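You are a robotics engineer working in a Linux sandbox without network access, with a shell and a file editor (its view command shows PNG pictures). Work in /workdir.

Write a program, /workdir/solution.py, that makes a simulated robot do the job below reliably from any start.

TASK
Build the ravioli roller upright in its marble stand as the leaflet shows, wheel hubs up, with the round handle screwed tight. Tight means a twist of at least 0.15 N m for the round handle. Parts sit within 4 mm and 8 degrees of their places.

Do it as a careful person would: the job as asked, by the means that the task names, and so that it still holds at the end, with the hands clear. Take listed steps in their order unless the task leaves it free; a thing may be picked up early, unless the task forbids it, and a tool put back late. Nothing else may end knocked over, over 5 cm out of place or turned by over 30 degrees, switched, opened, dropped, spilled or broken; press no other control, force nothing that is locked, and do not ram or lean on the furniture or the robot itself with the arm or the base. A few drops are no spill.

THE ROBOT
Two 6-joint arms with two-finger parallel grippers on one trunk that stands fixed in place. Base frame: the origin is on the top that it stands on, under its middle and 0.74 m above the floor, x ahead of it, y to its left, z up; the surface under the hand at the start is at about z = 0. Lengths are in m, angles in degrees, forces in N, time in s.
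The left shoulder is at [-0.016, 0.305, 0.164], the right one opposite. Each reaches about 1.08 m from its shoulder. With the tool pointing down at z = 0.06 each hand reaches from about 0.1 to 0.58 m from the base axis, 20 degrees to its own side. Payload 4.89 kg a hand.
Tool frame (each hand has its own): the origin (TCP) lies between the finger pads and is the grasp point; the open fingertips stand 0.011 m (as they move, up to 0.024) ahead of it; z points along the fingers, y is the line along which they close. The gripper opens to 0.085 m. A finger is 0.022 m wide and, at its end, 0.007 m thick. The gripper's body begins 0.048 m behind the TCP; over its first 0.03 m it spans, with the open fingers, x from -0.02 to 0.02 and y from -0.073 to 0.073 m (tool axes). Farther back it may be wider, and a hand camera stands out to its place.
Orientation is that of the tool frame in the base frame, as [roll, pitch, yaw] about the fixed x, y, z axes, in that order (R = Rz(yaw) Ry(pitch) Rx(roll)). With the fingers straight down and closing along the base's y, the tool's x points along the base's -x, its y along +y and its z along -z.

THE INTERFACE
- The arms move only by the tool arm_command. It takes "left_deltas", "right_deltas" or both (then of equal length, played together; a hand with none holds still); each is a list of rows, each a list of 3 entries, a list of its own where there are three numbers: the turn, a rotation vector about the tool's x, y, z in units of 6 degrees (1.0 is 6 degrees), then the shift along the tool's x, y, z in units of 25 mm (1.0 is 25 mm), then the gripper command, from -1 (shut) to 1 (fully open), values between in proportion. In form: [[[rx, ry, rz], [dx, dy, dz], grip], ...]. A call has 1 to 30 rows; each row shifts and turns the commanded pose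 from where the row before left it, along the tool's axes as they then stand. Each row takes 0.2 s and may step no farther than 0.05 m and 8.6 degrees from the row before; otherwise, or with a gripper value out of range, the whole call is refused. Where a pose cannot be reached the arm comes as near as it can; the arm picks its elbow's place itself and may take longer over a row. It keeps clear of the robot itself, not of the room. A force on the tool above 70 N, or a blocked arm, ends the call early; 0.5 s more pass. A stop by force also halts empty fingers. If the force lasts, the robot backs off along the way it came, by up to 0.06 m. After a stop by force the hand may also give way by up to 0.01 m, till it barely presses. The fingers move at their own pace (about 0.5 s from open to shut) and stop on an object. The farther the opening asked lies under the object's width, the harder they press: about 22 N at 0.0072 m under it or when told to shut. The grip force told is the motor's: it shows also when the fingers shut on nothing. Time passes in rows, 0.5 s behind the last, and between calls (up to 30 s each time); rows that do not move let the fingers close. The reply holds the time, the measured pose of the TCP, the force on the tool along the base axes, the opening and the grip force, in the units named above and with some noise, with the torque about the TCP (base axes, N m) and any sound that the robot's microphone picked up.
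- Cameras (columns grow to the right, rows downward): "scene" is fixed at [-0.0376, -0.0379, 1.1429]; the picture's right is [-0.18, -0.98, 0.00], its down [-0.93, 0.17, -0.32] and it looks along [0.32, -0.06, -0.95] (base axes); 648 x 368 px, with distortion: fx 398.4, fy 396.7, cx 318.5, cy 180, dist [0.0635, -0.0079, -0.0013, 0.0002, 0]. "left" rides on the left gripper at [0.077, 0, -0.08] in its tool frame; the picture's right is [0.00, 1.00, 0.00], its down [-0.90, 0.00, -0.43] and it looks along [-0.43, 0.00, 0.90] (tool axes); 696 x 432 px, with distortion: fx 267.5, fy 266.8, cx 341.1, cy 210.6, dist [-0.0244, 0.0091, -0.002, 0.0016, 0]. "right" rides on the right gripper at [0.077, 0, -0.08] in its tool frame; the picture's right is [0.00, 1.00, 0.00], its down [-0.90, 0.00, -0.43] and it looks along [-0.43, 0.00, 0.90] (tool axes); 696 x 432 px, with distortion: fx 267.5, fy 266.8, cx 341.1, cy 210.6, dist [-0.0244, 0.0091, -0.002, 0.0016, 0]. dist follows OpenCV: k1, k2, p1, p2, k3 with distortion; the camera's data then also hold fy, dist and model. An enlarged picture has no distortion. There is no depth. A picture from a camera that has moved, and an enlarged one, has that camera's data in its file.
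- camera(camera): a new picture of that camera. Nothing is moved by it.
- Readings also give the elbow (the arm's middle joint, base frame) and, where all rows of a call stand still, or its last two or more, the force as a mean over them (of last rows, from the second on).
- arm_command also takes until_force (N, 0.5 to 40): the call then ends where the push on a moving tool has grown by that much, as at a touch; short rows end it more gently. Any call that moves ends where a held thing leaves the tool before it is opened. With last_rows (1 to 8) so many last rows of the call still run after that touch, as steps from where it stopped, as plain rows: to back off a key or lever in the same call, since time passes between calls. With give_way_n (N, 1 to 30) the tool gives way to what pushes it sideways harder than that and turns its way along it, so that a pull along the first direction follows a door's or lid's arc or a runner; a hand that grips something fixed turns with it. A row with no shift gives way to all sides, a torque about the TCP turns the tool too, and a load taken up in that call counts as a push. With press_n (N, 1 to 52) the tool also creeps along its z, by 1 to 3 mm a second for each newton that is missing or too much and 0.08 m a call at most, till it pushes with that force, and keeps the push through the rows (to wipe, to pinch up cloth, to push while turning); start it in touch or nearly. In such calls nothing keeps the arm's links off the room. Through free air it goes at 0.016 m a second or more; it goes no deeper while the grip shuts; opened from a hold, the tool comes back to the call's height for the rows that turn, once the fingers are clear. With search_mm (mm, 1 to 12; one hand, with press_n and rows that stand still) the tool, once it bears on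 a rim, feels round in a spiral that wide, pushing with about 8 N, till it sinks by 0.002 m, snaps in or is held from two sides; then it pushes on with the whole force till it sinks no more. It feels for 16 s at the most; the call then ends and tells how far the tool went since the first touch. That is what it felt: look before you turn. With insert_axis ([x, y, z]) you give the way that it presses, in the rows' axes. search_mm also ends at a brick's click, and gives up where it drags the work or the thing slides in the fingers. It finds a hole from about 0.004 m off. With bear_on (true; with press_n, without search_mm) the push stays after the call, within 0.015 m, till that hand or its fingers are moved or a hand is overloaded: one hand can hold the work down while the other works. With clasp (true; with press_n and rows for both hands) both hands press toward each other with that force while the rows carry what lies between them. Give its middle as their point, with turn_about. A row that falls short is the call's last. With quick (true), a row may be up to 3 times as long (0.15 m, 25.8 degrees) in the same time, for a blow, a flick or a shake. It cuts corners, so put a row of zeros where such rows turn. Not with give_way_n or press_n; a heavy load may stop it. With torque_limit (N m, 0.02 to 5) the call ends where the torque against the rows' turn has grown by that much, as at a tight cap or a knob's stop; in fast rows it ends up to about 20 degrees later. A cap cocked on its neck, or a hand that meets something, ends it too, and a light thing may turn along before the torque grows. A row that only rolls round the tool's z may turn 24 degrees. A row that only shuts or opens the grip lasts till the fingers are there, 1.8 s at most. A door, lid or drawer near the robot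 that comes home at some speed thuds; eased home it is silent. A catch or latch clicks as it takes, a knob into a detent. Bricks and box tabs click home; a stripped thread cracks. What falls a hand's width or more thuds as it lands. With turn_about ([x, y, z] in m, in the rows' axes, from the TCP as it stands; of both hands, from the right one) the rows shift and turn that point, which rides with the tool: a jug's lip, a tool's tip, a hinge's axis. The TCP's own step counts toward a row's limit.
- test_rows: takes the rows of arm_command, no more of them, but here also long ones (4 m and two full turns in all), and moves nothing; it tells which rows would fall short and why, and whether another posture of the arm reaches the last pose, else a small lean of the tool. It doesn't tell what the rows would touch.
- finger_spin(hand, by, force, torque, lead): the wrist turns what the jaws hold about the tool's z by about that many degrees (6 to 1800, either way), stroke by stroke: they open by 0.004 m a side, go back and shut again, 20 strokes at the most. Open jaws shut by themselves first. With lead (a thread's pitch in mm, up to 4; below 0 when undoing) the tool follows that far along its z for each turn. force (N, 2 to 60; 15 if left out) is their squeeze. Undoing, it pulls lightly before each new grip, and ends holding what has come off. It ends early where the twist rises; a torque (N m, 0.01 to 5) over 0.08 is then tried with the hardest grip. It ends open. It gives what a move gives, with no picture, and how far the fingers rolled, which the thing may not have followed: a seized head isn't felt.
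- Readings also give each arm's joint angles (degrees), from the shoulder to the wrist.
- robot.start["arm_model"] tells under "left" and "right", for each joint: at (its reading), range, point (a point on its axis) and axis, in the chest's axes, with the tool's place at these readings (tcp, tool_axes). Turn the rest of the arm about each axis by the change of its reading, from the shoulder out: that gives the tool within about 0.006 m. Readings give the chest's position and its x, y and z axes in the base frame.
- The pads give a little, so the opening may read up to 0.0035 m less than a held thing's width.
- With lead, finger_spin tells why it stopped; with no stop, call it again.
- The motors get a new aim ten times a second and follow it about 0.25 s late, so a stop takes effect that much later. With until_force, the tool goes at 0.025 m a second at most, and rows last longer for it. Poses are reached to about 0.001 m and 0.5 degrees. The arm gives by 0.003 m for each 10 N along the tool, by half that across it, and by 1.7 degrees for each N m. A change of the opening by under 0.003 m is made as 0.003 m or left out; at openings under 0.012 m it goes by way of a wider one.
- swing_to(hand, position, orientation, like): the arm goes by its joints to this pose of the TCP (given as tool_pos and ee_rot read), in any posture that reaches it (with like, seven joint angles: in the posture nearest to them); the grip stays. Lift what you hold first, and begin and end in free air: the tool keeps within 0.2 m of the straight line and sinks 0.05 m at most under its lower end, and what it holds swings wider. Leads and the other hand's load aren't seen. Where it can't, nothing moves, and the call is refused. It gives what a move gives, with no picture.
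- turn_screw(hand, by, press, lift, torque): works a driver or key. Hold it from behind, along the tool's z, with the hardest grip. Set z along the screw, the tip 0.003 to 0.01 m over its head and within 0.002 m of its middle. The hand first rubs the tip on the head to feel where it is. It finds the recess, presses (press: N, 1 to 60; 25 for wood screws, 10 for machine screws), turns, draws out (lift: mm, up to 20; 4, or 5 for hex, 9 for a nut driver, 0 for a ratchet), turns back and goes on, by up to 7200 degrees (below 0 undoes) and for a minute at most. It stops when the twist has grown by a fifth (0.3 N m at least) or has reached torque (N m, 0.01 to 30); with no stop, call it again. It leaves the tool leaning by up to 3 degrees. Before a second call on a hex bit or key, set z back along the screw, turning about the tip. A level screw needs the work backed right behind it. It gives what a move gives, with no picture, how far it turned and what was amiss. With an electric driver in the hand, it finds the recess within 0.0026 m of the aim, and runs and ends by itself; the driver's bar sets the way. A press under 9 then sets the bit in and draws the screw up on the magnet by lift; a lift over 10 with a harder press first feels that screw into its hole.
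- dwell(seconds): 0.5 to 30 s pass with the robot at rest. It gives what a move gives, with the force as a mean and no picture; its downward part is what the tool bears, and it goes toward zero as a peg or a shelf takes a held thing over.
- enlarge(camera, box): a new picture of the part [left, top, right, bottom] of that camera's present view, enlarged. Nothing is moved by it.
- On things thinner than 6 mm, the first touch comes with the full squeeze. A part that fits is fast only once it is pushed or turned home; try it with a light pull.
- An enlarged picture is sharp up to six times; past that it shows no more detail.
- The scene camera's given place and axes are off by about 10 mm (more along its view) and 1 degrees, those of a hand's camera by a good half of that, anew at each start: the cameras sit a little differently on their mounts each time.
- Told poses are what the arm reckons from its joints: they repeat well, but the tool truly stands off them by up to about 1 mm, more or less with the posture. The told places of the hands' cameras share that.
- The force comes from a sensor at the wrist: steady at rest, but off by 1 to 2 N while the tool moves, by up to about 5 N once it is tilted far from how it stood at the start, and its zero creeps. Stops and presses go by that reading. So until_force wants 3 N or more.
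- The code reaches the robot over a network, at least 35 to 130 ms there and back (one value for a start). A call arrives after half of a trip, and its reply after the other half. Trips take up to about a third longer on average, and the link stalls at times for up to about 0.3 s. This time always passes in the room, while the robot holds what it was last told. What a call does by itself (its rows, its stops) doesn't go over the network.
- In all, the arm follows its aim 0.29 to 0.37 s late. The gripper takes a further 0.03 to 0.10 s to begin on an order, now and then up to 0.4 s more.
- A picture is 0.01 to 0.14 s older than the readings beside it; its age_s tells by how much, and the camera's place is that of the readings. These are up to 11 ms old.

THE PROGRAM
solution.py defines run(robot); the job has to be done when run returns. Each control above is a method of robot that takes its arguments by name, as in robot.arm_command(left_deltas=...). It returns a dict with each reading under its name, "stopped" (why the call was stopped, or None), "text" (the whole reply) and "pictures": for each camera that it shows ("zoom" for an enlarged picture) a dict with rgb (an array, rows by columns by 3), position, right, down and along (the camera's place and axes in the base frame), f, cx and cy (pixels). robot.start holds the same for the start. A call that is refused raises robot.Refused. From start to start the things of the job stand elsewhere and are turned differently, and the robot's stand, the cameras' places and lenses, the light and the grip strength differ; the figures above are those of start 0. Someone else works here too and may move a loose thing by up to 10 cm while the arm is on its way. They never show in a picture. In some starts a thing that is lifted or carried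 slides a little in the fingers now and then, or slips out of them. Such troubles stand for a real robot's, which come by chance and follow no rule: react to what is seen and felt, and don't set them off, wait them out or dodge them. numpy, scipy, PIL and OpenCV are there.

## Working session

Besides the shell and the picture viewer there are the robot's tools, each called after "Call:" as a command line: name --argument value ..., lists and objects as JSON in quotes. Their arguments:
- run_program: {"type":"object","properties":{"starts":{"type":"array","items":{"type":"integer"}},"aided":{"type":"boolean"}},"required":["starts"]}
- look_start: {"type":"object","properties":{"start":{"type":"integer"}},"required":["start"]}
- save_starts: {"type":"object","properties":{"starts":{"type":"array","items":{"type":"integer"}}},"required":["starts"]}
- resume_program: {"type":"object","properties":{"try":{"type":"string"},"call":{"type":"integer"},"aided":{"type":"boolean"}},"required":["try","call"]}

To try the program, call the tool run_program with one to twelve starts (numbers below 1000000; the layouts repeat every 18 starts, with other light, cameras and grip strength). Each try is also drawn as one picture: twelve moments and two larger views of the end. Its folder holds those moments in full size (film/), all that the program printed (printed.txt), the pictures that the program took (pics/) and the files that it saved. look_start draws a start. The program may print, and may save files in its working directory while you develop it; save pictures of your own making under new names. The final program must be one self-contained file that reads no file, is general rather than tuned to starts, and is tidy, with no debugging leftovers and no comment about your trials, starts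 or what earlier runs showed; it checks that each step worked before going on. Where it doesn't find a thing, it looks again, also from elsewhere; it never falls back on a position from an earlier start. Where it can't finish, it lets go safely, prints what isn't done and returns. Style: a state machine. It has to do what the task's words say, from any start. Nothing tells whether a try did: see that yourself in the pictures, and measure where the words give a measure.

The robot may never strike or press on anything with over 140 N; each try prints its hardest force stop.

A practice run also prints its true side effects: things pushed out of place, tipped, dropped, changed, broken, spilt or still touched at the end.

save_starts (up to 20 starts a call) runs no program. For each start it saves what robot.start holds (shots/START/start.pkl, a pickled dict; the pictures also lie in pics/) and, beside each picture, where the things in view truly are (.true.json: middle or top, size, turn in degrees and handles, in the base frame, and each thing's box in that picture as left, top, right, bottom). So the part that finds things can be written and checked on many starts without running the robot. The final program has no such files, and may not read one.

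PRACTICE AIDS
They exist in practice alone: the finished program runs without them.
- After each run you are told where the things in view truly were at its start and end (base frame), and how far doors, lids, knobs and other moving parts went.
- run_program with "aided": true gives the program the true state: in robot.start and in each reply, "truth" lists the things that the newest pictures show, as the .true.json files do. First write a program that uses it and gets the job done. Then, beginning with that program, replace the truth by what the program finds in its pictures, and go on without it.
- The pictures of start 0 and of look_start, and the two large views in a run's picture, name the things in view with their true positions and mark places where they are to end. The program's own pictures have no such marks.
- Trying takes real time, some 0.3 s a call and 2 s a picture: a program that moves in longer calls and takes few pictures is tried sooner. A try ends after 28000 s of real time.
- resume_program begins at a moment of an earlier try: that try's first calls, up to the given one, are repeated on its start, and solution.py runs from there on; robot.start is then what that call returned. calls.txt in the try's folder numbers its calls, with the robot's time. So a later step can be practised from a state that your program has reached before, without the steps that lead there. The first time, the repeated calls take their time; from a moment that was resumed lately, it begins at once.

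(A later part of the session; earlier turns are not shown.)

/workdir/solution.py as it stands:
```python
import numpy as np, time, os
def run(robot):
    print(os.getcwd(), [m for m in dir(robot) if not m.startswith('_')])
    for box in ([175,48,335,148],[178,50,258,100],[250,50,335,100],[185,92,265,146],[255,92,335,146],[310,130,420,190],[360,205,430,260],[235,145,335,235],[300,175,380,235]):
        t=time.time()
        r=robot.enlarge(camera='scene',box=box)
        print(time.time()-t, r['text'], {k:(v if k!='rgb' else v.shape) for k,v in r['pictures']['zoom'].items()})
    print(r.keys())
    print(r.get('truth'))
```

```bash
cd /workdir; ls -R runs/003_start12; head -c 1500 runs/003_start12/printed.txt; cat runs/003_start12/calls.txt; cat > tools/cat.py <<'E'
import sys,cv2,numpy as np
# cat.py out cols scale files...
out,cols,sc=sys.argv[1],int(sys.argv[2]),float(sys.argv[3])
ims=[cv2.imread(f) for f in sys.argv[4:]]
ims=[cv2.resize(i,None,fx=sc,fy=sc,interpolation=cv2.INTER_AREA if sc<1 else cv2.INTER_CUBIC) for i in ims]
for i,f in zip(ims,sys.argv[4:]): cv2.putText(i,f.split('/')[-1][:-4],(3,12),0,0.45,(0,255,0),1)
H=max(i.shape[0] for i in ims);W=max(i.shape[1] for i in ims)
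rows=-(-len(ims)//cols)
M=np.zeros((rows*H,cols*W,3),np.uint8)
for k,i in enumerate(ims): M[k//cols*H:k//cols*H+i.shape[0],k%cols*W:k%cols*W+i.shape[1]]=i
cv2.imwrite(out,M)
E
cd runs/003_start12/pics; python /workdir/tools/cat.py /workdir/v/a.png 2 1 $(ls *zoom*.png | sed -n 2,9p)
```

```text
runs/003_start12:
calls.txt
film
film.png
pics
printed.txt
solution.py

runs/003_start12/film:
00_0s.png
01_0s.png
02_0s.png
03_0s.png
04_0s.png
05_0s.png
06_1s.png
07_1s.png
08_1s.png
09_1s.png
10_1s.png
11_1s.png

runs/003_start12/pics:
000_left.json
000_left.png
000_right.json
000_right.png
000_scene.json
000_scene.png
001_zoom.json
001_zoom.png
002_zoom.json
002_zoom.png
003_zoom.json
003_zoom.png
004_zoom.json
004_zoom.png
005_zoom.json
005_zoom.png
006_zoom.json
006_zoom.png
007_zoom.json
007_zoom.png
008_zoom.json
008_zoom.png
009_zoom.json
009_zoom.png
/workdir/runs/003_start12 ['Refused', 'start']
1.1637349128723145 3.75 times; it has an f, cx and cy of its own {'position': array([-0.0231,  0.0767,  1.0291]), 'right': array([-0.0134, -0.9999,  0.    ]), 'down': array([-0.9556,  0.0128, -0.2944]), 'along': array([ 0.2944, -0.004 , -0.9557]), 'f': 1220.3, 'cx': 558.6, 'cy': 490.6, 'age_s': 0.058, 'rgb': (372, 648, 3)}
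0.8087732791900635 7.47 times; it has an f, cx and cy of its own {'position': array([-0.0231,  0.0767,  1.0291]), 'right': array([-0.0134, -0.9999,  0.    ]), 'down': array([-0.9556,  0.0128, -0.2944]), 'along': array([ 0.2944, -0.004 , -0.9557]), 'f': 2434.7, 'cx': 1064.2, 'cy': 962.6, 'age_s': 0.084, 'rgb': (372, 648, 3)}
0.6632628440856934 7.55 times; it has an f, cx and cy of its own {'position': array([-0.0231,  0.0767,  1.0291]), 'right': array([-0.0134, -0.9999,  0.    ]), 'down': array([-0.9556,  0.0128, -0.2944]), 'along': array([ 0.2944, -0.004 , -0.9557]), 'f': 2458.4, 'cx': 518.8, 'cy': 973.8, 'age_s': 0.101, 'rgb': (372, 648, 3)}
0.5768277645111084 6.89 times; it has an f, cx and cy of its own {'position': array([-0.0231,  0.0767,  1.0291]), 'right': array([-0.0134, -0.9999,  0.    ]), 'down': array([-0.9556,  0.0128, -0.2944]), 'along': array([ 0.2944, -0.004 , -0.9557]), 'f': 2246.3, 'cx': 962.4, 'cy': 604.6, 'age_s': 0.117, 'rgb': (372, 648, 3)}
0.6783242225646973 6.90 times; it has an f, cx and cy of its own {'position': array([-0.0231,  0.0767,  1.0291]), 'right': array([-0.0134, -0.9999,  0. 1 0.1 s enlarge
2 0.3 s enlarge
3 0.4 s enlarge
4 0.6 s enlarge
5 0.7 s enlarge
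6 0.9 s enlarge
7 1.1 s enlarge
8 1.2 s enlarge
9 1.4 s enlarge
```

View /workdir/v/a.png

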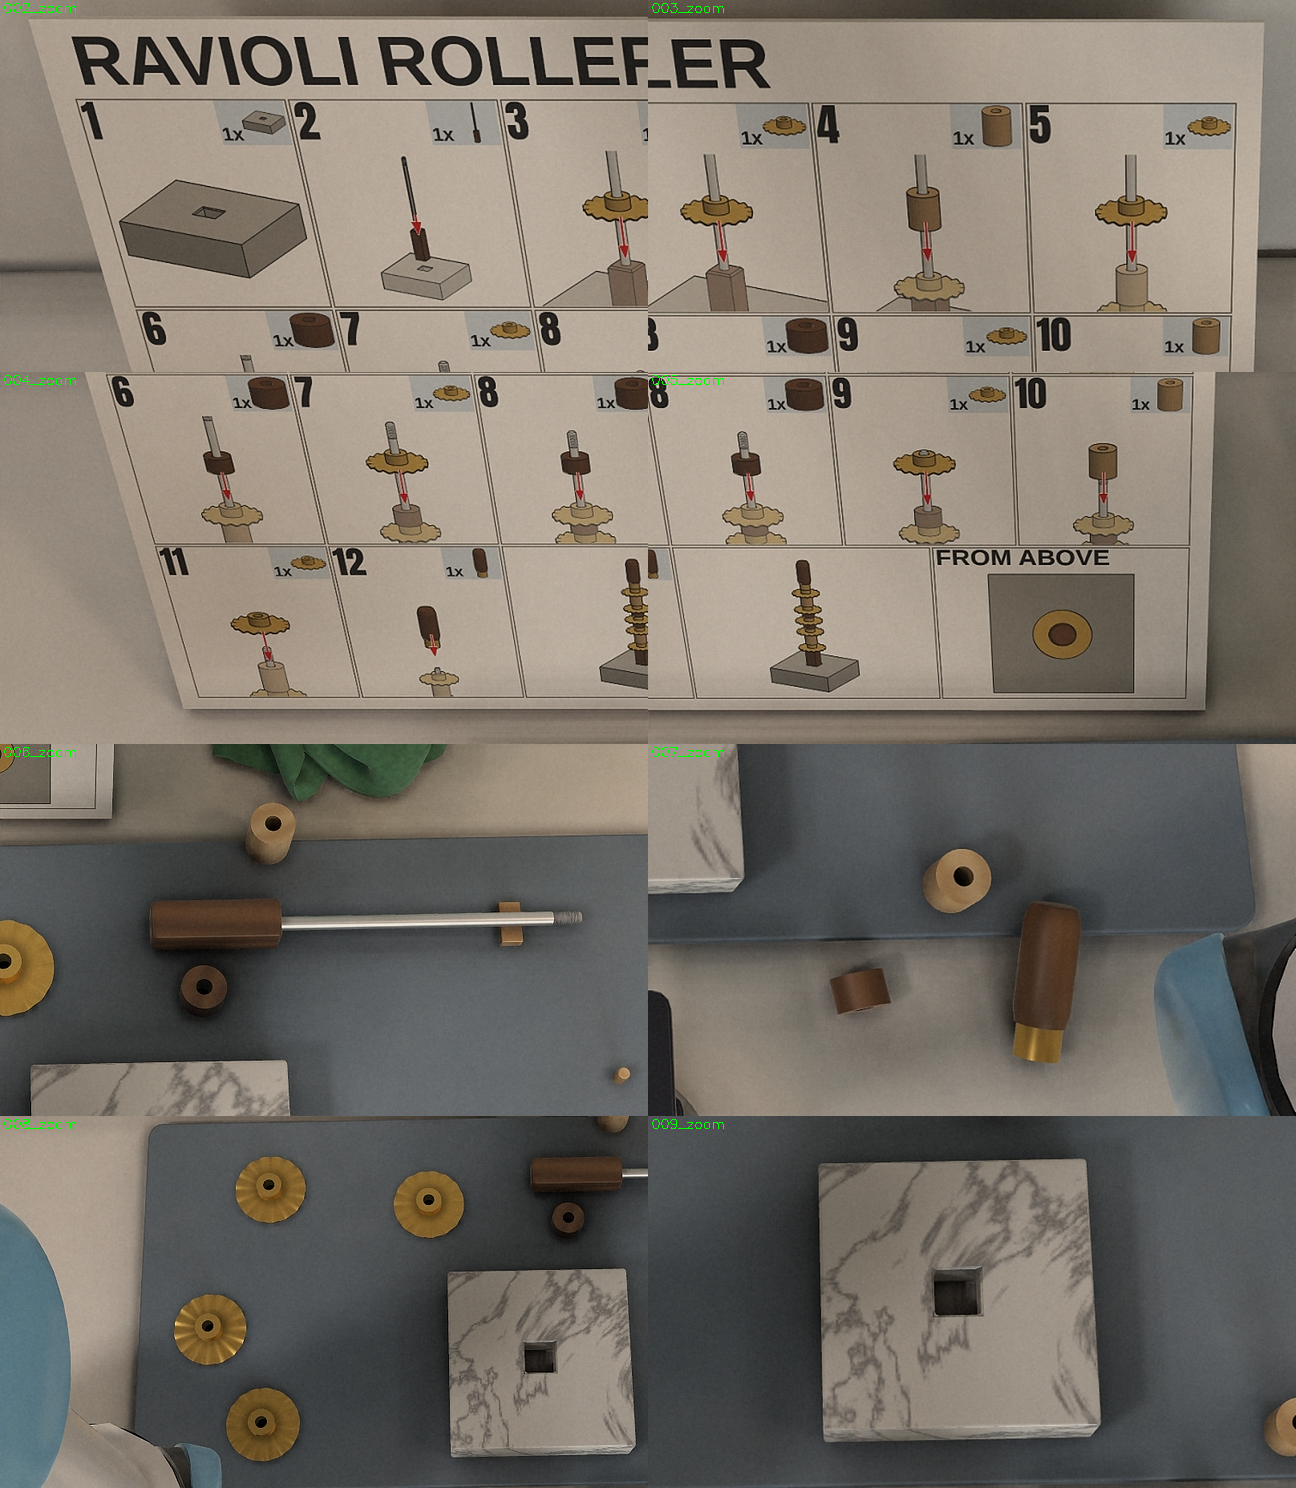

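```bash
cd /workdir; mkdir -p src exp
cat > exp/base.py <<'E'
import numpy as np, time, os, pickle, cv2
from scipy.spatial.transform import Rotation as Rot, Slerp
SIDE={'left':1,'right':-1}
def unit(v): v=np.asarray(v,float); return v/np.linalg.norm(v)
def rotv(v): return Rot.from_rotvec(v).as_matrix()
def fk(hand,q):
    s=SIDE[hand]; q1,q2,q4,q5,q6,q7=np.radians(q)
    ph=-s*q1; u=np.array([np.cos(ph),np.sin(ph),0]); n=np.array([-u[1],u[0],0]); Z=np.array([0,0,1.])
    d=lambda a:u*np.sin(a)+Z*np.cos(a)
    a=d(q2+q4-q5+np.pi/2); W=np.array([.06,.42*s,.164])+.425*d(q2)+.392*d(q2+q4)-s*.134*n+.1*a
    z=-s*n*np.cos(q6)-np.cross(a,n)*np.sin(q6); x=rotv(-s*q7*z)@(-a)
    return W+.242*z,np.column_stack([x,np.cross(z,x),z])
def ik(hand,p,R):
    s=SIDE[hand]; z=R[:,2]; W=p-.242*z-np.array([.06,.42*s,.164]); rho=np.hypot(W[0],W[1])
    if rho<.14: return None
    ph=np.arctan2(W[1],W[0])+s*np.arcsin(.134/rho); u=np.array([np.cos(ph),np.sin(ph),0]); n=np.array([-u[1],u[0],0])
    q6=np.arccos(-s*z@n); a=np.cross(n,-unit(z-(z@n)*n)); V=W-.1*a; r,h=V@u,V[2]
    c=(r*r+h*h-.425**2-.392**2)/(2*.425*.392)
    if abs(c)>1: return None
    q4=np.arccos(c); q2=np.arctan2(r,h)-np.arctan2(.392*np.sin(q4),.425+.392*c)
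    q5=(q2+q4+np.pi/2-np.arctan2(a@u,a[2])+np.radians(76))%(2*np.pi)-np.radians(76)
    q7=-s*np.arctan2(np.cross(-a,R[:,0])@z,-a@R[:,0])
    return np.degrees([-s*ph,q2,q4,q5,q6,q7])
def orient(az,lean=0):
    """tool x (camera side) toward azimuth az; lean>0: camera side up"""
    a=np.radians(az); x=np.array([np.cos(a),np.sin(a),0]); z=np.array([0,0,-1.]); y=np.cross(z,x)
    return rotv(y*np.radians(lean))@np.column_stack([x,y,z])
CAMP=np.array([.077,0,-.08])
class Bot:
    def __init__(s,robot):
        s.r=robot; s.st=dict(robot.start); s.g={'left':1.,'right':1.}; s.log=[]; s.n=0
    def upd(s,r):
        s.st.update(r); s.last=r; return r
    def pose(s,h): return np.array(s.st[h+'_tool_pos']),Rot.from_euler('xyz',s.st[h+'_ee_rot'],degrees=True).as_matrix()
    def q(s,h): return np.array(s.st[h+'_joint angles'])[[0,1,3,4,5,6]]
    def follow(s,h,poses,**kw):
        r=None
        while poses:
            p,R=s.pose(h); rows=[]
            for p1,R1 in poses[:28]:
                n=int(max(np.linalg.norm(p1-p)/.049,np.degrees(Rot.from_matrix(R.T@R1).magnitude())/8.5))+1
                w=Rot.from_matrix(R.T@R1).as_rotvec()/n; d=(p1-p)/n
                for k in range(n):
                    rows.append([list(np.degrees(w)/6),list(R.T@d/.025),s.g[h]]); R=R@rotv(w); p=p+d
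            poses=poses[28:]
            r=s.upd(s.r.arm_command(**{h+'_deltas':rows},**kw))
            if r['stopped']: print('STOP',r['stopped']); break
        return r
    def line(s,h,p1,R1=None,step=.03,**kw):
        p,R=s.pose(h); R1=R if R1 is None else R1; p1=np.array(p1,float)
        w=Rot.from_matrix(R.T@R1).as_rotvec()
        n=int(max(np.linalg.norm(p1-p)/step,np.degrees(np.linalg.norm(w))/7))+1
        return s.follow(h,[(p+(p1-p)*t,R@rotv(w*t)) for t in np.arange(1,n+1)/n],**kw)
    def joint(s,h,p1,R1=None,q1=None):
        q0=s.q(h)
        if q1 is None: q1=ik(h,np.array(p1,float),R1)
        ts=np.linspace(0,1,100); P=[fk(h,q0+(q1-q0)*t) for t in ts]
        L=np.cumsum([0]+[max(np.linalg.norm(b[0]-a[0])/.04,np.degrees(Rot.from_matrix(a[1].T@b[1]).magnitude())/7.5) for a,b in zip(P,P[1:])])
        n=int(L[-1])+1
        r=s.follow(h,[fk(h,q0+(q1-q0)*t) for t in np.interp(np.arange(1,n+1)/n*L[-1],L,ts)])
        p,R=s.pose(h); pe,Re=fk(h,q1)
        print(h,'joint',q1.round(0),'err',((p-pe)*1000).round(1),np.degrees(Rot.from_matrix(R.T@Re).as_rotvec()).round(2),(s.q(h)-q1).round(1))
        return r
    def grip(s,h,w):
        s.g[h]=float(np.clip(2*w/.085-1,-1,1)); r=s.upd(s.r.arm_command(**{h+'_deltas':[[[0,0,0],[0,0,0],s.g[h]]]}))
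        print('grip',w,r[h+'_opening'],r[h+'_finger_force']); return r
    def keep(s,tag,cam,pic):
        pic=dict(pic); pic['tag']=tag; pic['cam']=cam; pic['state']={k:v for k,v in s.st.items() if k.startswith(('left','right'))}
        s.log.append(pic); cv2.imwrite(f'p{len(s.log)-1:02d}_{tag}.png',pic['rgb'][:,:,::-1]); pickle.dump(s.log,open('log.pkl','wb')); return pic
    def shot(s,cam,tag=''):
        return s.keep(tag,cam,s.upd(s.r.camera(camera=cam))['pictures'][cam])
    def zoom(s,cam,P,rad,tag=''):
        if cam=='scene': c=s.r.start['pictures']['scene']; C=c['position']; M=np.array([c['right'],c['down'],c['along']]); f,cx,cy=c['f'],c['cx'],c['cy']
        else:
            p,R=s.pose(cam); C=p+R@CAMP; M=np.array([[0,1,0],[-.9026,0,-.4305],[-.4305,0,.9026]])@R.T; f,cx,cy=267.5,341.1,210.6
        v=M@(np.array(P)-C); u,w=cx+f*v[0]/v[2],cy+f*v[1]/v[2]; k=f*rad/v[2]
        return s.keep(tag,cam,s.r.enlarge(camera=cam,box=[int(u-k),int(w-k),int(u+k),int(w+k)])['pictures']['zoom'])
    def view(s,h,P,az,dist,lean=25.5):
        R=orient(az,lean); al=R@np.array([-.4305,0,.9026]); return s.joint(h,np.array(P)-al*dist-R@CAMP,R)
def truth(robot,name): return [t for t in robot.start['truth'] if t['name']==name]
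E
cat > x.sh <<'E'
#!/bin/bash
cat exp/base.py exp/$1.py > solution.py
E
chmod +x x.sh
python - <<'E'
import sys; sys.path.insert(0,'exp')
from base import *
for s in (0,3,9):
    st=pickle.load(open(f'shots/{s}/start.pkl','rb'))
    for h in SIDE:
        q=np.array(st[h+'_joint angles'])[[0,1,3,4,5,6]]
        p,R=fk(h,q); print(p-st[h+'_tool_pos'],R.round(2).ravel(),ik(h,p,R)-q)
R=orient(0,25.5); print(R@np.array([-.4305,0,.9026]), R@CAMP)
q=np.array([20,10,100,60,60,100.]);
for h in SIDE: print(ik(h,*fk(h,q)))
E
```

```text
[ 8.57932930e-05 -3.11311238e-04  1.03058567e-04] [-1. -0.  0. -0.  1. -0. -0. -0. -1.] [ 0.00000000e+00  5.32907052e-15 -2.84217094e-14 -2.84217094e-14
  0.00000000e+00  0.00000000e+00]
[ 1.81098909e-05 -1.39801373e-05 -1.45893164e-04] [-1.  0.  0.  0.  1.  0. -0.  0. -1.] [-1.06581410e-14 -7.10542736e-15  0.00000000e+00  0.00000000e+00
  0.00000000e+00 -1.06581410e-14]
[2.22679989e-04 4.04727696e-04 3.20847636e-05] [-1.  0.  0.  0.  1. -0. -0. -0. -1.] [3.55271368e-15 2.04281037e-14 0.00000000e+00 1.42108547e-14
 0.00000000e+00 3.55271368e-15]
[-5.35671952e-04  7.08786918e-05 -1.59457440e-04] [-1. -0.  0. -0.  1.  0. -0.  0. -1.] [0.00000000e+00 0.00000000e+00 1.42108547e-14 1.42108547e-14
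 0.00000000e+00 0.00000000e+00]
[-8.85937031e-05  2.38242754e-04 -1.34523908e-05] [-1. -0. -0. -0.  1.  0.  0.  0. -1.] [ 0.00000000e+00 -2.13162821e-14  1.42108547e-14  1.42108547e-14
  0.00000000e+00  3.55271368e-15]
[-0.00031754 -0.00024588  0.00058289] [-1. -0.  0. -0.  1. -0. -0. -0. -1.] [ 3.55271368e-15 -1.59872116e-14  1.42108547e-14  0.00000000e+00
  0.00000000e+00  3.55271368e-15]
[ 1.63510666e-05  0.00000000e+00 -1.00000850e+00] [0.03505818 0.         0.10535618]
[ 20.  10. 100.  60.  60. 100.]
[ 20.  10. 100.  60.  60. 100.]
```

```bash
cd /workdir; cat > exp/e1.py <<'E'
def run(robot):
    b=Bot(robot)
    for h in SIDE: b.line(h,b.pose(h)[0]*[1,1,0]+[0,0,.4])
    b.joint('left',None,q1=np.array([-20,-10,95,85,90,0.]))
    print(b.last['text'])
    ax=np.array(truth(robot,'axle')[0]['centre']); st=np.array(truth(robot,'marble stand')[0]['centre'])
    d=np.array([np.cos(np.radians(-97)),np.sin(np.radians(-97)),0])
    b.view('right',[.3,-.15,0],180,.5); b.shot('right','survey')
    b.view('right',ax,180,.2); b.shot('right','axle'); b.zoom('right',ax,.08,'axle'); b.zoom('right',ax+d*.11,.015,'tip')
    b.view('right',ax+d*.105,180,.16); b.zoom('right',ax+d*.105,.015,'tip')
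    b.view('right',ax-d*.085,180,.17); b.zoom('right',ax-d*.085,.03,'foot')
    b.view('right',[.3,-.1,0],180,.3)
    b.view('right',st+[0,0,.02],90,.17); b.shot('right','stand'); b.zoom('right',st+[0,0,.02],.02,'socket')
    b.view('right',st+[0,0,.02],90,.17,45); b.zoom('right',st+[0,0,.02],.02,'socket')
    b.view('right',[.3,0,0],180,.3)
    w=np.array([.33,.082,.019])
    b.view('right',w,180,.16); b.zoom('right',w,.032,'wheel'); b.zoom('right',w,.014,'wheel')
    b.view('right',w,90,.2,65); b.zoom('right',w,.03,'wheel');b.shot('right','side')
    b.view('right',[.3,0,0],180,.3)
    w=np.array([.312,-.028,.028])
    b.view('right',w,180,.16); b.zoom('right',w,.016,'short')
    w=np.array([.402,-.069,.042])
    b.view('right',w,180,.16); b.zoom('right',w,.016,'long')
    b.view('right',[.33,-.1,0],180,.3)
    b.line('right',[.35,-.2,.25],orient(180,50)); b.shot('right','post')
    b.line('right',[.25,-.2,.25],orient(130,50)); b.shot('right','post')
    b.zoom('scene',[.3,-.2,.3],.15,'hand')
    b.joint('right',[.4,-.25,.35],orient(90,70))
    b.joint('left',[.4,.15,.35],orient(180,0))
    b.shot('right','other'); b.zoom('right',[.4,.15,.43],.12,'other')
    b.grip('left',.02); b.zoom('right',[.4,.15,.37],.06,'other')
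    b.shot('left','own')
    b.joint('left',[.4,.15,.35],orient(270,0));b.zoom('right',[.4,.15,.43],.12,'other')
    for w in (.085,.056,.025,.018,0):
        b.grip('left',w); b.zoom('right',[.4,.15,.38],.06,'other')
E
./x.sh e1
```

```text
(no output)
```

Call:
run_program --starts '[12]' --aided true

```text
start 12: the program crashed; ended at 44 s after 41 calls; force stops 1, the hardest at 70 N; side effects: none; picture: runs/004_start12/film.png
truly, at the start (base frame, m): marble stand middle [0.195, 0.0, 0.032], turned -90.0 degrees; axle middle [0.35, -0.12, 0.023], turned 83.0 degrees; fluted wheel middle [0.035, 0.182, 0.007], turned 1.0 degrees; long spacer middle [0.128, -0.168, 0.027], turned -109.0 degrees; fluted wheel middle [0.155, 0.211, 0.019], turned -73.0 degrees; short spacer middle [0.081, -0.123, 0.012], turned 100.0 degrees; fluted wheel middle [0.345, 0.209, 0.019], turned -100.0 degrees; short spacer middle [0.312, -0.028, 0.02], turned -171.0 degrees; fluted wheel middle [0.23, 0.254, 0.019], turned -39.0 degrees; long spacer middle [0.402, -0.069, 0.027], turned 161.0 degrees; fluted wheel middle [0.33, 0.082, 0.019], turned -53.0 degrees; round handle middle [0.083, -0.207, 0.019], turned 115.0 degrees; ravioli roller leaflet middle [0.523, 0.227, 0.133], turned -91.0 degrees; green t-shirt middle [0.533, -0.141, 0.032], its own corners (two of the hem, then the upper outer ends) [[0.454, -0.145, 0.001], [0.526, -0.137, 0.001], [0.582, -0.239, 0.001], [0.478, -0.064, 0.001]], the middle of its top edge [0.617, -0.163, 0.005], 21% lying open
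truly, at the end (base frame, m): marble stand middle [0.195, 0.0, 0.032], turned -90.0 degrees; axle middle [0.35, -0.12, 0.023], turned 83.0 degrees; fluted wheel middle [0.035, 0.182, 0.007], turned 1.0 degrees; long spacer middle [0.128, -0.168, 0.027], turned -109.0 degrees; fluted wheel middle [0.155, 0.211, 0.019], turned -73.0 degrees; short spacer middle [0.081, -0.123, 0.012], turned 100.0 degrees; fluted wheel middle [0.345, 0.209, 0.019], turned -100.0 degrees; short spacer middle [0.312, -0.028, 0.02], turned -171.0 degrees; fluted wheel middle [0.23, 0.254, 0.019], turned -39.0 degrees; long spacer middle [0.402, -0.069, 0.027], turned 161.0 degrees; fluted wheel middle [0.33, 0.082, 0.019], turned -53.0 degrees; round handle middle [0.083, -0.207, 0.019], turned 115.0 degrees; ravioli roller leaflet middle [0.528, 0.225, 0.133], turned -90.0 degrees; green t-shirt middle [0.533, -0.141, 0.032], its own corners (two of the hem, then the upper outer ends) [[0.454, -0.145, 0.001], [0.526, -0.137, 0.001], [0.582, -0.239, 0.001], [0.478, -0.064, 0.001]], the middle of its top edge [0.617, -0.163, 0.005], 21% lying open; ravioli roller board middle [0.255, 0.0, 0.012], turned -90.0 degrees; red tea towel middle [0.36, -0.523, 0.02], its own corners [[0.469, -0.447, 0.001], [0.416, -0.546, 0.001], [0.413, -0.558, 0.013], [0.273, -0.485, 0.006]], 22% lying open
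 -0.2   0.27] [ 0.1  0.2 -0.3 -0.4  0.1 -0.2]
right joint [ 24.   2. 108.  87.  80.  22.] err [-0.2 -0.3 -1.1] [-0.04  0.2   0.09] [ 0.  -0.1  0.2  0.3  0.1 -0. ]
right joint [ 39. -13. 147. 150.  70. 132.] err [0.1 0.4 1.1] [-0.13 -0.1  -0.36] [-0.1 -0.  -0.1 -0.2 -0.2  0.3]
right joint [ 21. -13. 163. 169.  49. 118.] err [ 1.1  4.5 -0.4] [-0.53  4.4  -0.32] [ 4.3  0.  -3.4 -3.5  5.   3.4]
right joint [34. 12. 98. 88. 76. 32.] err [ 0.3 -0.3 -0.3] [-0.26 -0.2  -0.09] [-0.   0.2 -0.2 -0.3  0.1  0.1]
right joint [ 39.  29.  93. 102.  74.  36.] err [0.6 0.7 0.5] [-0.1  0.1 -0. ] [ 0.   0.1 -0.3 -0.2  0.1  0.1]
STOP stopped in row 8 (right hand): the force on the tool passed its limit at 70 N (the readings are from after the stop); the commanded pose is now the measured one
right joint [ 12.  32. 150. 206.  28. 117.] err [ 65.2  75.2 -42.4] [-34.2   29.24  37.41] [ 17.6  -4.4 -39.3 -75.   31.4 -50.7]
right joint [34. 12. 98. 88. 76. 32.] err [-2.6 -2.8 -2.9] [0.65 0.9  0.55] [-0.1 -1.   1.7  1.8  0.  -0.4]
right joint [ 31.  17. 109. 104.  77.  29.] err [-0.9 -0.6 -0.1] [-0.  -0.2  0. ] [-0.1  0.  -0.  -0.2 -0.1 -0.1]
right joint [ 23.  21. 100.  98.  80.  21.] err [0.2 0.7 0.1] [ 0.1 -0.2 -0. ] [-0.   0.2 -0.2 -0.2 -0.2  0. ]
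right joint [ 23.   6. 104.  86.  80.  21.] err [-0.6  0.3 -0.5] [ 0.04  0.1  -0.09] [ 0.  -0.1  0.1  0.2 -0.1  0.2]
right joint [-32. -17. 115.  42.  38.  28.] err [ 0.6 -0.4  0.1] [-0.17 -0.3   0.17] [ 0.1  0.3 -0.2 -0.3  0.1 -0.6]
left joint [ 20. -11.  99.  88.  90.  20.] err [-1.1 -0.1  0.1] [0.2 0.1 0.2] [ 0.2 -0.   0.  -0.1  0.2  0.4]
Traceback (most recent call last):
  File "solution.py", line 110, in run
    b.shot('right','other'); b.zoom('right',[.4,.15,.43],.12,'other')
                             ~~~~~~^^^^^^^^^^^^^^^^^^^^^^^^^^^^^^^^^^
  File "solution.py", line 77, in zoom
    return s.keep(tag,cam,s.r.enlarge(camera=cam,box=[int(u-k),int(w-k),int(u+k),int(w+k)])['pictures']['zoom'])
                          ~~~~~~~~~~~^^^^^^^^^^^^^^^^^^^^^^^^^^^^^^^^^^^^^^^^^^^^^^^^^^^^^^
Refused: -133 is not a number from 0 to 432
```

```bash
cd /workdir/runs/004_start12; ls p*.png; head -30 printed.txt; python /workdir/tools/cat.py /workdir/v/a.png 2 1 p00* p02* p04* p05* p07* p09* p13* p14*
```

```text
p00_survey.png
p01_axle.png
p02_axle.png
p03_tip.png
p04_tip.png
p05_foot.png
p06_stand.png
p07_socket.png
p08_socket.png
p09_wheel.png
p10_wheel.png
p11_wheel.png
p12_side.png
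p13_short.png
p14_long.png
p15_post.png
p16_post.png
p17_hand.png
p18_other.png
left joint [-20. -10.  95.  85.  90.   0.] err [0.2 0.7 0.1] [-0.4  0.   0.1] [-0.3 -0.1  0.  -0.1 -0.4 -0.3]
time_s: 4.2
left_tool_pos: [0.4976, 0.4373, 0.3748]
left_ee_rot: [-179.6, 0.0, -159.9]
left_wrist_force: [-0.1, -0.1, 0.0]
left_wrist_torque: [0.02, -0.03, 0.0]
left_opening: 0.0852
left_finger_force: 0.1
left_joint angles: [-20.3, -10.1, 0.0, 95.0, 84.9, 89.6, -0.3]
left_elbow: [-0.0071, 0.3881, 0.582]
right_tool_pos: [0.5264, -0.1927, 0.3998]
right_ee_rot: [179.9, 0.0, -180.0]
right_wrist_force: [0.0, 0.1, 0.2]
right_wrist_torque: [-0.02, 0.0, 0.01]
right_opening: 0.0852
right_finger_force: 0.1
right_joint angles: [11.0, 1.7, 0.0, 80.5, 82.2, 89.9, 11.0]
right_elbow: [0.071, -0.4112, 0.589]
left joints allow a turn about the tool's z of: [170.0, -170.0]
chest position: [-0.0001, 0.0, 0.1639]
chest axes: [[1.0, 0.0, 0.0], [0.0, 1.0, 0.0], [0.0, 0.0, 1.0]]
right joint [19. -4. 85. 56. 82. 17.] err [ 0.  -0.2  0.5] [0.11 0.4  0.18] [-0.  -0.2  0.2  0.3  0.  -0.1]
right joint [ 20.  11. 111.  97.  81.  18.] err [-1.6 -1.3 -0.6] [-0.21 -0.6  -0.18] [-0.   0.2 -0.  -0.5  0.1 -0. ]
right joint [  8.   6. 123. 104.  86.   7.] err [-0.5  0.3  0.2] [ 0.19  0.3  -0.18] [-0.  -0.3  0.2  0.3 -0.2  0.1]
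right joint [ 28.  21. 103. 101.  78.  26.] err [-0.4  0.1  0.2] [-0.23 -0.2   0.27] [ 0.1  0.2 -0.3 -0.4  0.1 -0.2]
right joint [ 24.   2. 108.  87.  80.  22.] err [-0.2 -0.3 -1.1] [-0.04  0.2   0.09] [ 0.  -0.1  0.2  0.3  0.1 -0. ]
right joint [ 39. -13. 147. 150.  70. 132.] err [0.1 0.4 1.1] [-0.13 -0.1  -0.36] [-0.1 -0.  -0.1 -0.2 -0.2  0.3]
right joint [ 21. -13. 163. 169.  49. 118.] err [ 1.1  4.5 -0.4] [-0.53  4.4  -0.32] [ 4.3  0.  -3.4 -3.5  5.   3.4]
right joint [34. 12. 98. 88. 76. 32.] err [ 0.3 -0.3 -0.3] [-0.26 -0.2  -0.09] [-0.   0.2 -0.2 -0.3  0.1  0.1]
right joint [ 39.  29.  93. 102.  74.  36.] err [0.6 0.7 0.5] [-0.1  0.1 -0. ] [ 0.   0.1 -0.3 -0.2  0.1  0.1]
```

View /workdir/v/a.png

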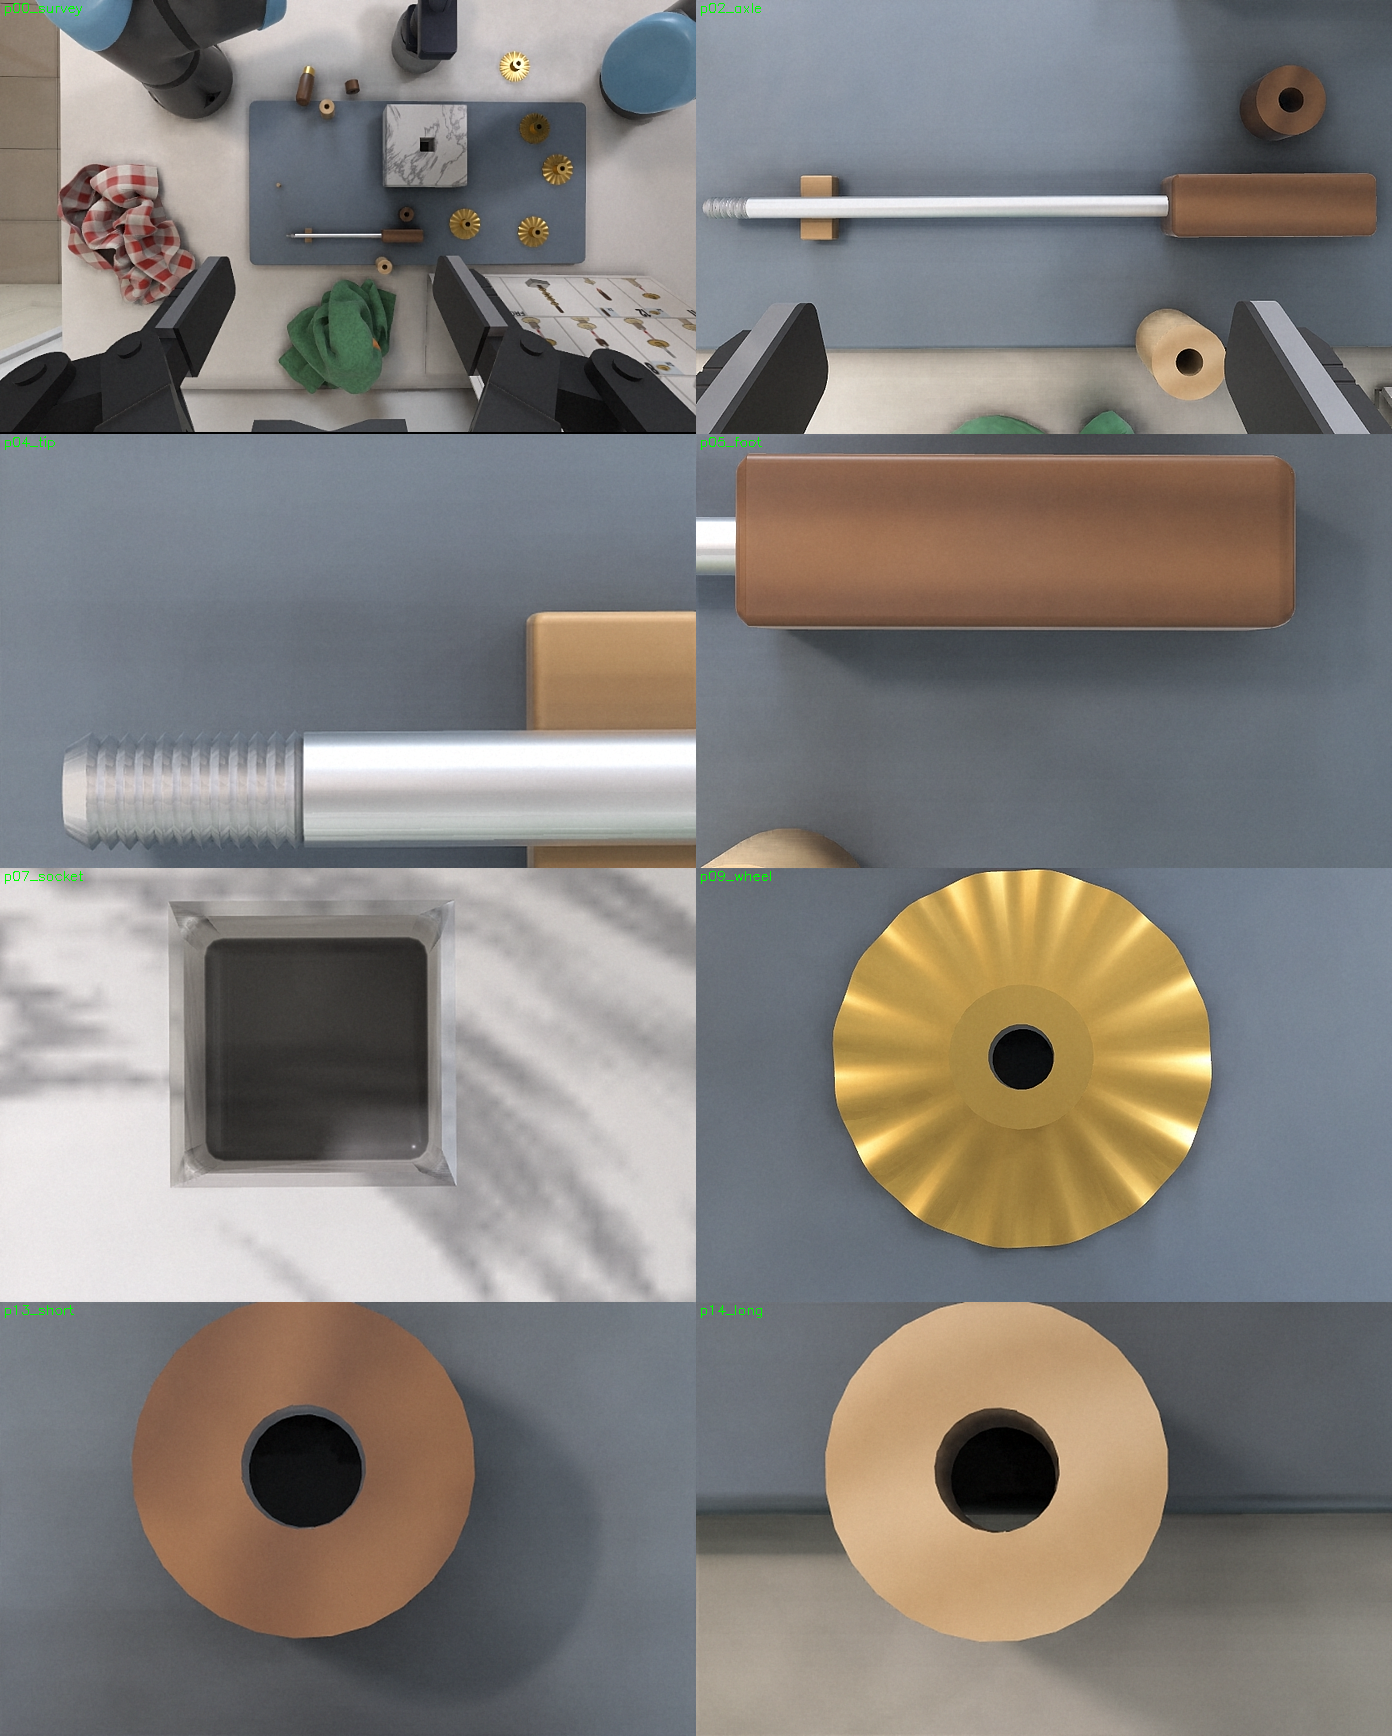

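```bash
cd /workdir/runs/004_start12; python /workdir/tools/cat.py /workdir/v/a.png 2 1 p08* p11* p15* p16* p17* p18*; cd /workdir; python - <<'E'
import sys; sys.path.insert(0,'exp')
from base import *
L=pickle.load(open('runs/004_start12/log.pkl','rb'))
for p in L:
    if p['cam']=='scene': continue
    st=p['state'];h=p['cam']; P=np.array(st[h+'_tool_pos']);R=Rot.from_euler('xyz',st[h+'_ee_rot'],degrees=True).as_matrix()
    print(p['tag'],(R.T@(p['position']-P)*1000).round(1),(R.T@p['along']).round(4),(R.T@p['right']).round(4),p['f'],p['cx'],p['cy'],p['position'])
E
```

```text
survey [ 75.2   0.4 -79.9] [-0.4243 -0.0026  0.9055] [-0.0015  1.      0.0021] 267.5 341.1 210.6 [ 0.3009 -0.1502  0.4994]
axle [ 76.5   0.4 -80.1] [-0.4301 -0.0021  0.9027] [-0.0013  1.      0.0017] 267.5 341.1 210.6 [ 0.3501 -0.1204  0.2226]
axle [ 76.6   0.4 -80.2] [-0.4301 -0.0021  0.9027] [-0.0013  1.      0.0017] 534.3 344.6 210.4 [ 0.35   -0.1204  0.2227]
tip [ 76.6   0.4 -80.2] [-0.4302 -0.0021  0.9027] [-0.0014  1.      0.0017] 2867.8 1907.7 372.9 [ 0.35   -0.1204  0.2227]
tip [ 76.1   0.8 -79.9] [-0.4297 -0.0035  0.903 ] [-0.001   1.      0.0034] 2311.6 357.3 222.1 [ 0.337  -0.2231  0.1825]
foot [ 75.7   0.1 -79.6] [-4.289e-01 -1.000e-04  9.034e-01] [-8.e-04  1.e+00 -4.e-04] 1229.8 348.7 214.7 [ 0.3613 -0.0354  0.1924]
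stand [ 77.    0.7 -78.8] [-4.314e-01 -4.000e-04  9.022e-01] [-9.e-04  1.e+00  0.e+00] 267.5 341.1 210.6 [0.1965 0.0007 0.222 ]
socket [ 77.    0.7 -78.8] [-4.316e-01 -3.000e-04  9.021e-01] [-4.e-04  1.e+00  1.e-04] 1867.9 352.3 214.0 [0.1965 0.0007 0.222 ]
socket [ 77.2   0.9 -79.5] [-4.311e-01 -3.000e-04  9.023e-01] [-1.7e-03  1.0e+00 -4.0e-04] 1806.9 355.6 227.5 [ 0.1982 -0.0432  0.2114]
wheel [ 76.    0.3 -79.6] [-4.304e-01  5.000e-04  9.026e-01] [-9.e-04  1.e+00 -1.e-03] 1090.1 354.6 223.1 [0.3312 0.0831 0.1786]
wheel [ 76.    0.2 -79.7] [-0.4309  0.0013  0.9024] [-9.0e-04  1.0e+00 -1.9e-03] 2513.3 362.9 232.0 [0.3312 0.083  0.1787]
wheel [ 76.6  -0.4 -80. ] [-0.4286  0.005   0.9034] [ 0.0046  1.     -0.0035] 831.7 590.2 375.6 [0.3701 0.0774 0.1349]
side [ 76.4  -0.7 -80.1] [-0.4283  0.0081  0.9035] [ 0.0067  0.9999 -0.0059] 267.5 341.1 210.6 [0.3701 0.077  0.1349]
short [ 75.9   0.5 -79.9] [-0.4307 -0.0014  0.9025] [-2.2e-03  1.0e+00  5.0e-04] 2143.1 344.9 205.9 [ 0.3124 -0.0281  0.1874]
long [ 76.    0.5 -79.6] [-0.4307 -0.003   0.9025] [-0.0021  1.      0.0023] 2143.1 361.0 221.4 [ 0.4033 -0.0679  0.2014]
post [ 76.    0.7 -80.2] [-0.4286 -0.0041  0.9034] [-0.0016  1.      0.0036] 267.5 341.1 210.6 [ 0.3624 -0.1988  0.3608]
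post [ 76.6   0.7 -79.7] [-0.4302 -0.002   0.9027] [-8.0e-04  1.0e+00  1.8e-03] 267.5 341.1 210.6 [ 0.2584 -0.2089  0.3605]
other [ 76.5   0.9 -79.2] [-0.4308  0.0012  0.9023] [-0.0013  1.     -0.0018] 267.5 341.1 210.6 [ 0.4012 -0.2991  0.4486]
```

View /workdir/v/a.png

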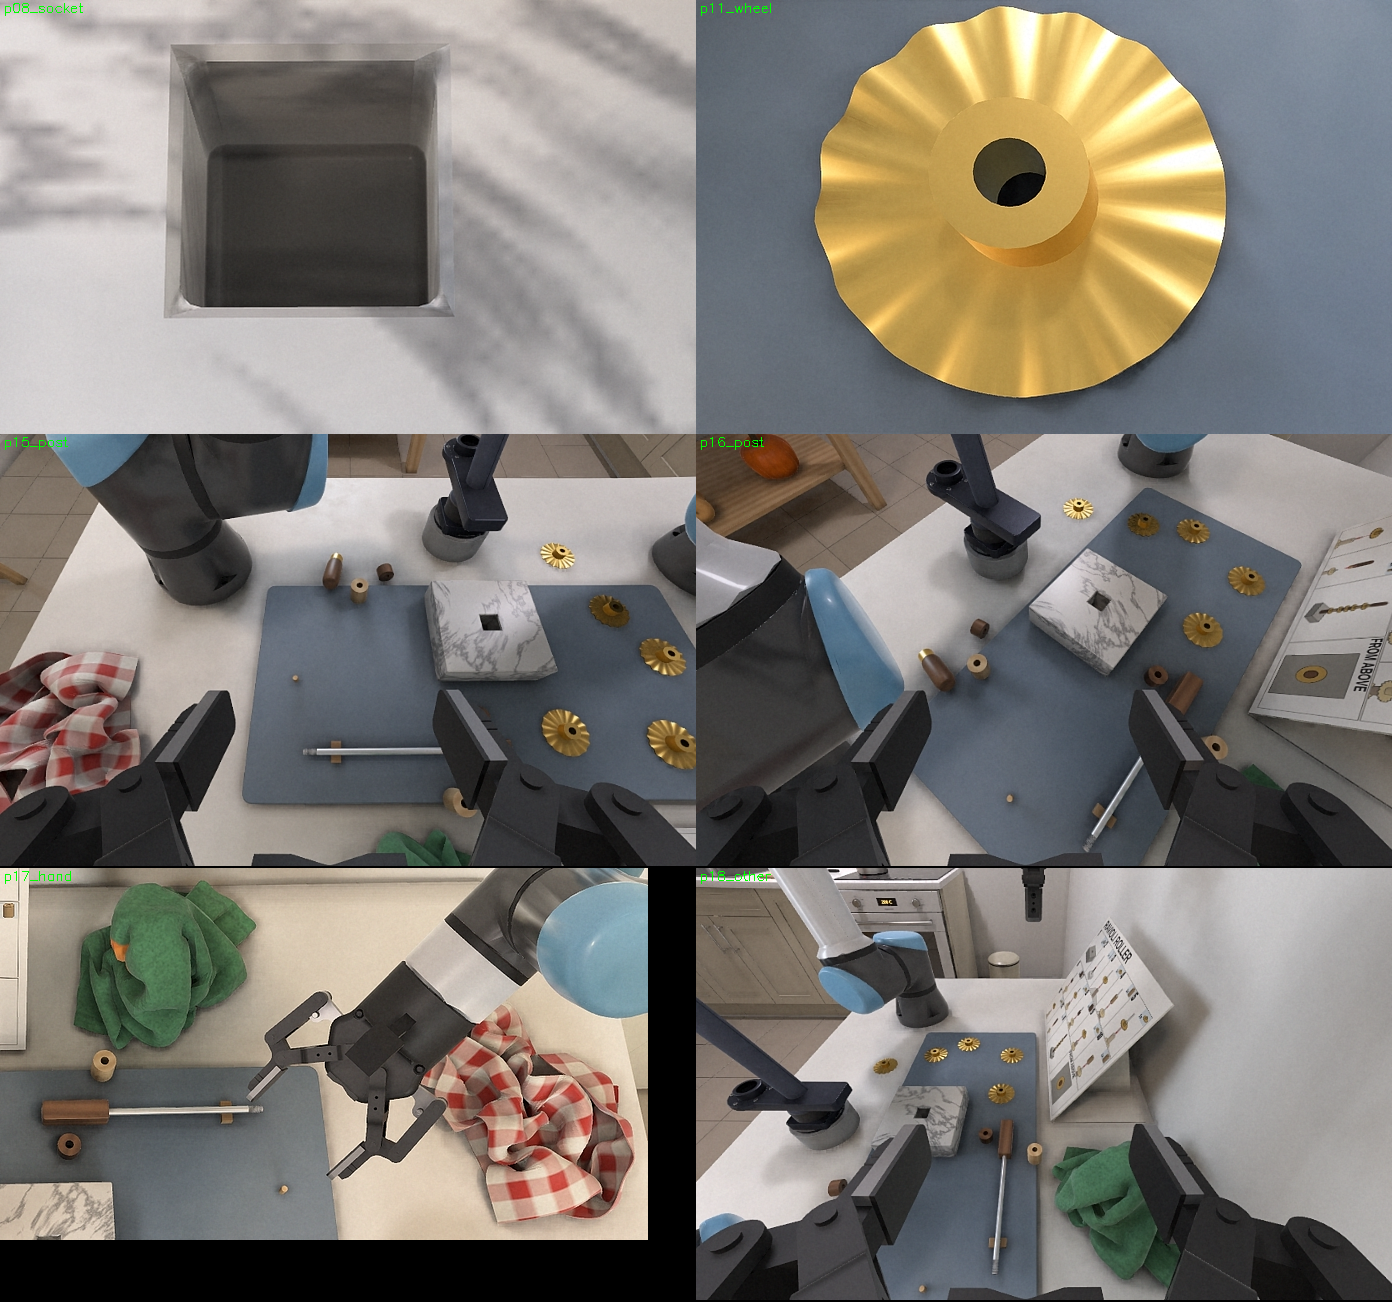

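```bash
cd /workdir; python - <<'E'
import re
s=open('exp/base.py').read()
s=s.replace("box=[int(u-k),int(w-k),int(u+k),int(w+k)]","box=[int(max(0,u-k)),int(max(0,w-k)),int(min(648 if cam=='scene' else 696,u+k)),int(min(368 if cam=='scene' else 432,w+k))]")
s=s.replace("    def keep(","    def rest(s,t=.5): return s.upd(s.r.dwell(seconds=t))\n    def keep(")
open('exp/base.py','w').write(s)
E
cat > exp/e2.py <<'E'
def run(robot):
    b=Bot(robot)
    for h in SIDE: b.line(h,b.pose(h)[0]*[1,1,0]+[0,0,.4])
    b.joint('right',[.35,-.2,.3],orient(90,90))
    b.joint('left',[.35,.05,.22],orient(180,0))
    b.rest()
    b.zoom('right',[.33,.05,.30],.1,'other')
    b.grip('left',.02); b.zoom('right',[.35,.05,.24],.05,'other')
    b.joint('left',[.35,.05,.22],orient(270,0)); b.rest(); b.zoom('right',[.35,.05,.30],.1,'other')
    for w in (.085,.056,.035,.02,0):
        b.grip('left',w); b.zoom('right',[.35,.05,.25],.05,'other')
    b.grip('left',.085)
    b.line('left',[.35,.2,.4])
    b.joint('left',None,q1=np.array([-20,-10,95,85,90,0.]))
    st=np.array(truth(robot,'marble stand')[0]['centre'])+[0,0,.02]
    b.view('right',st,90,.3)
    for az,d,l in [(90,.3,25),(90,.2,25),(135,.2,25),(180,.2,25),(225,.2,25),(270,.2,10),(225,.25,0),(180,.25,0),(135,.25,0),(90,.25,0),(45,.25,10),(90,.3,45),(150,.3,50),(180,.35,25)]:
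        b.view('right',st,az,d,l); p0=b.pose('right'); b.rest(1); p1=b.pose('right'); print('settle',(p1[0]-p0[0])*1000); b.zoom('right',st,.075,'cal'); print(b.last.keys() if az==45 else '')
    r=robot.camera(camera='right'); print(r.keys(), r['text'])
    t=time.time(); r=robot.test_rows(right_deltas=[[[0,0,0],[0,0,4],1],[[0,0,0],[10,0,0],1]]); print(time.time()-t,r)
    t=time.time(); r=robot.test_rows(right_deltas=[[[0,0,0],[0,0,1],1]]); print(time.time()-t,r)
E
./x.sh e2
```

```text
(no output)
```

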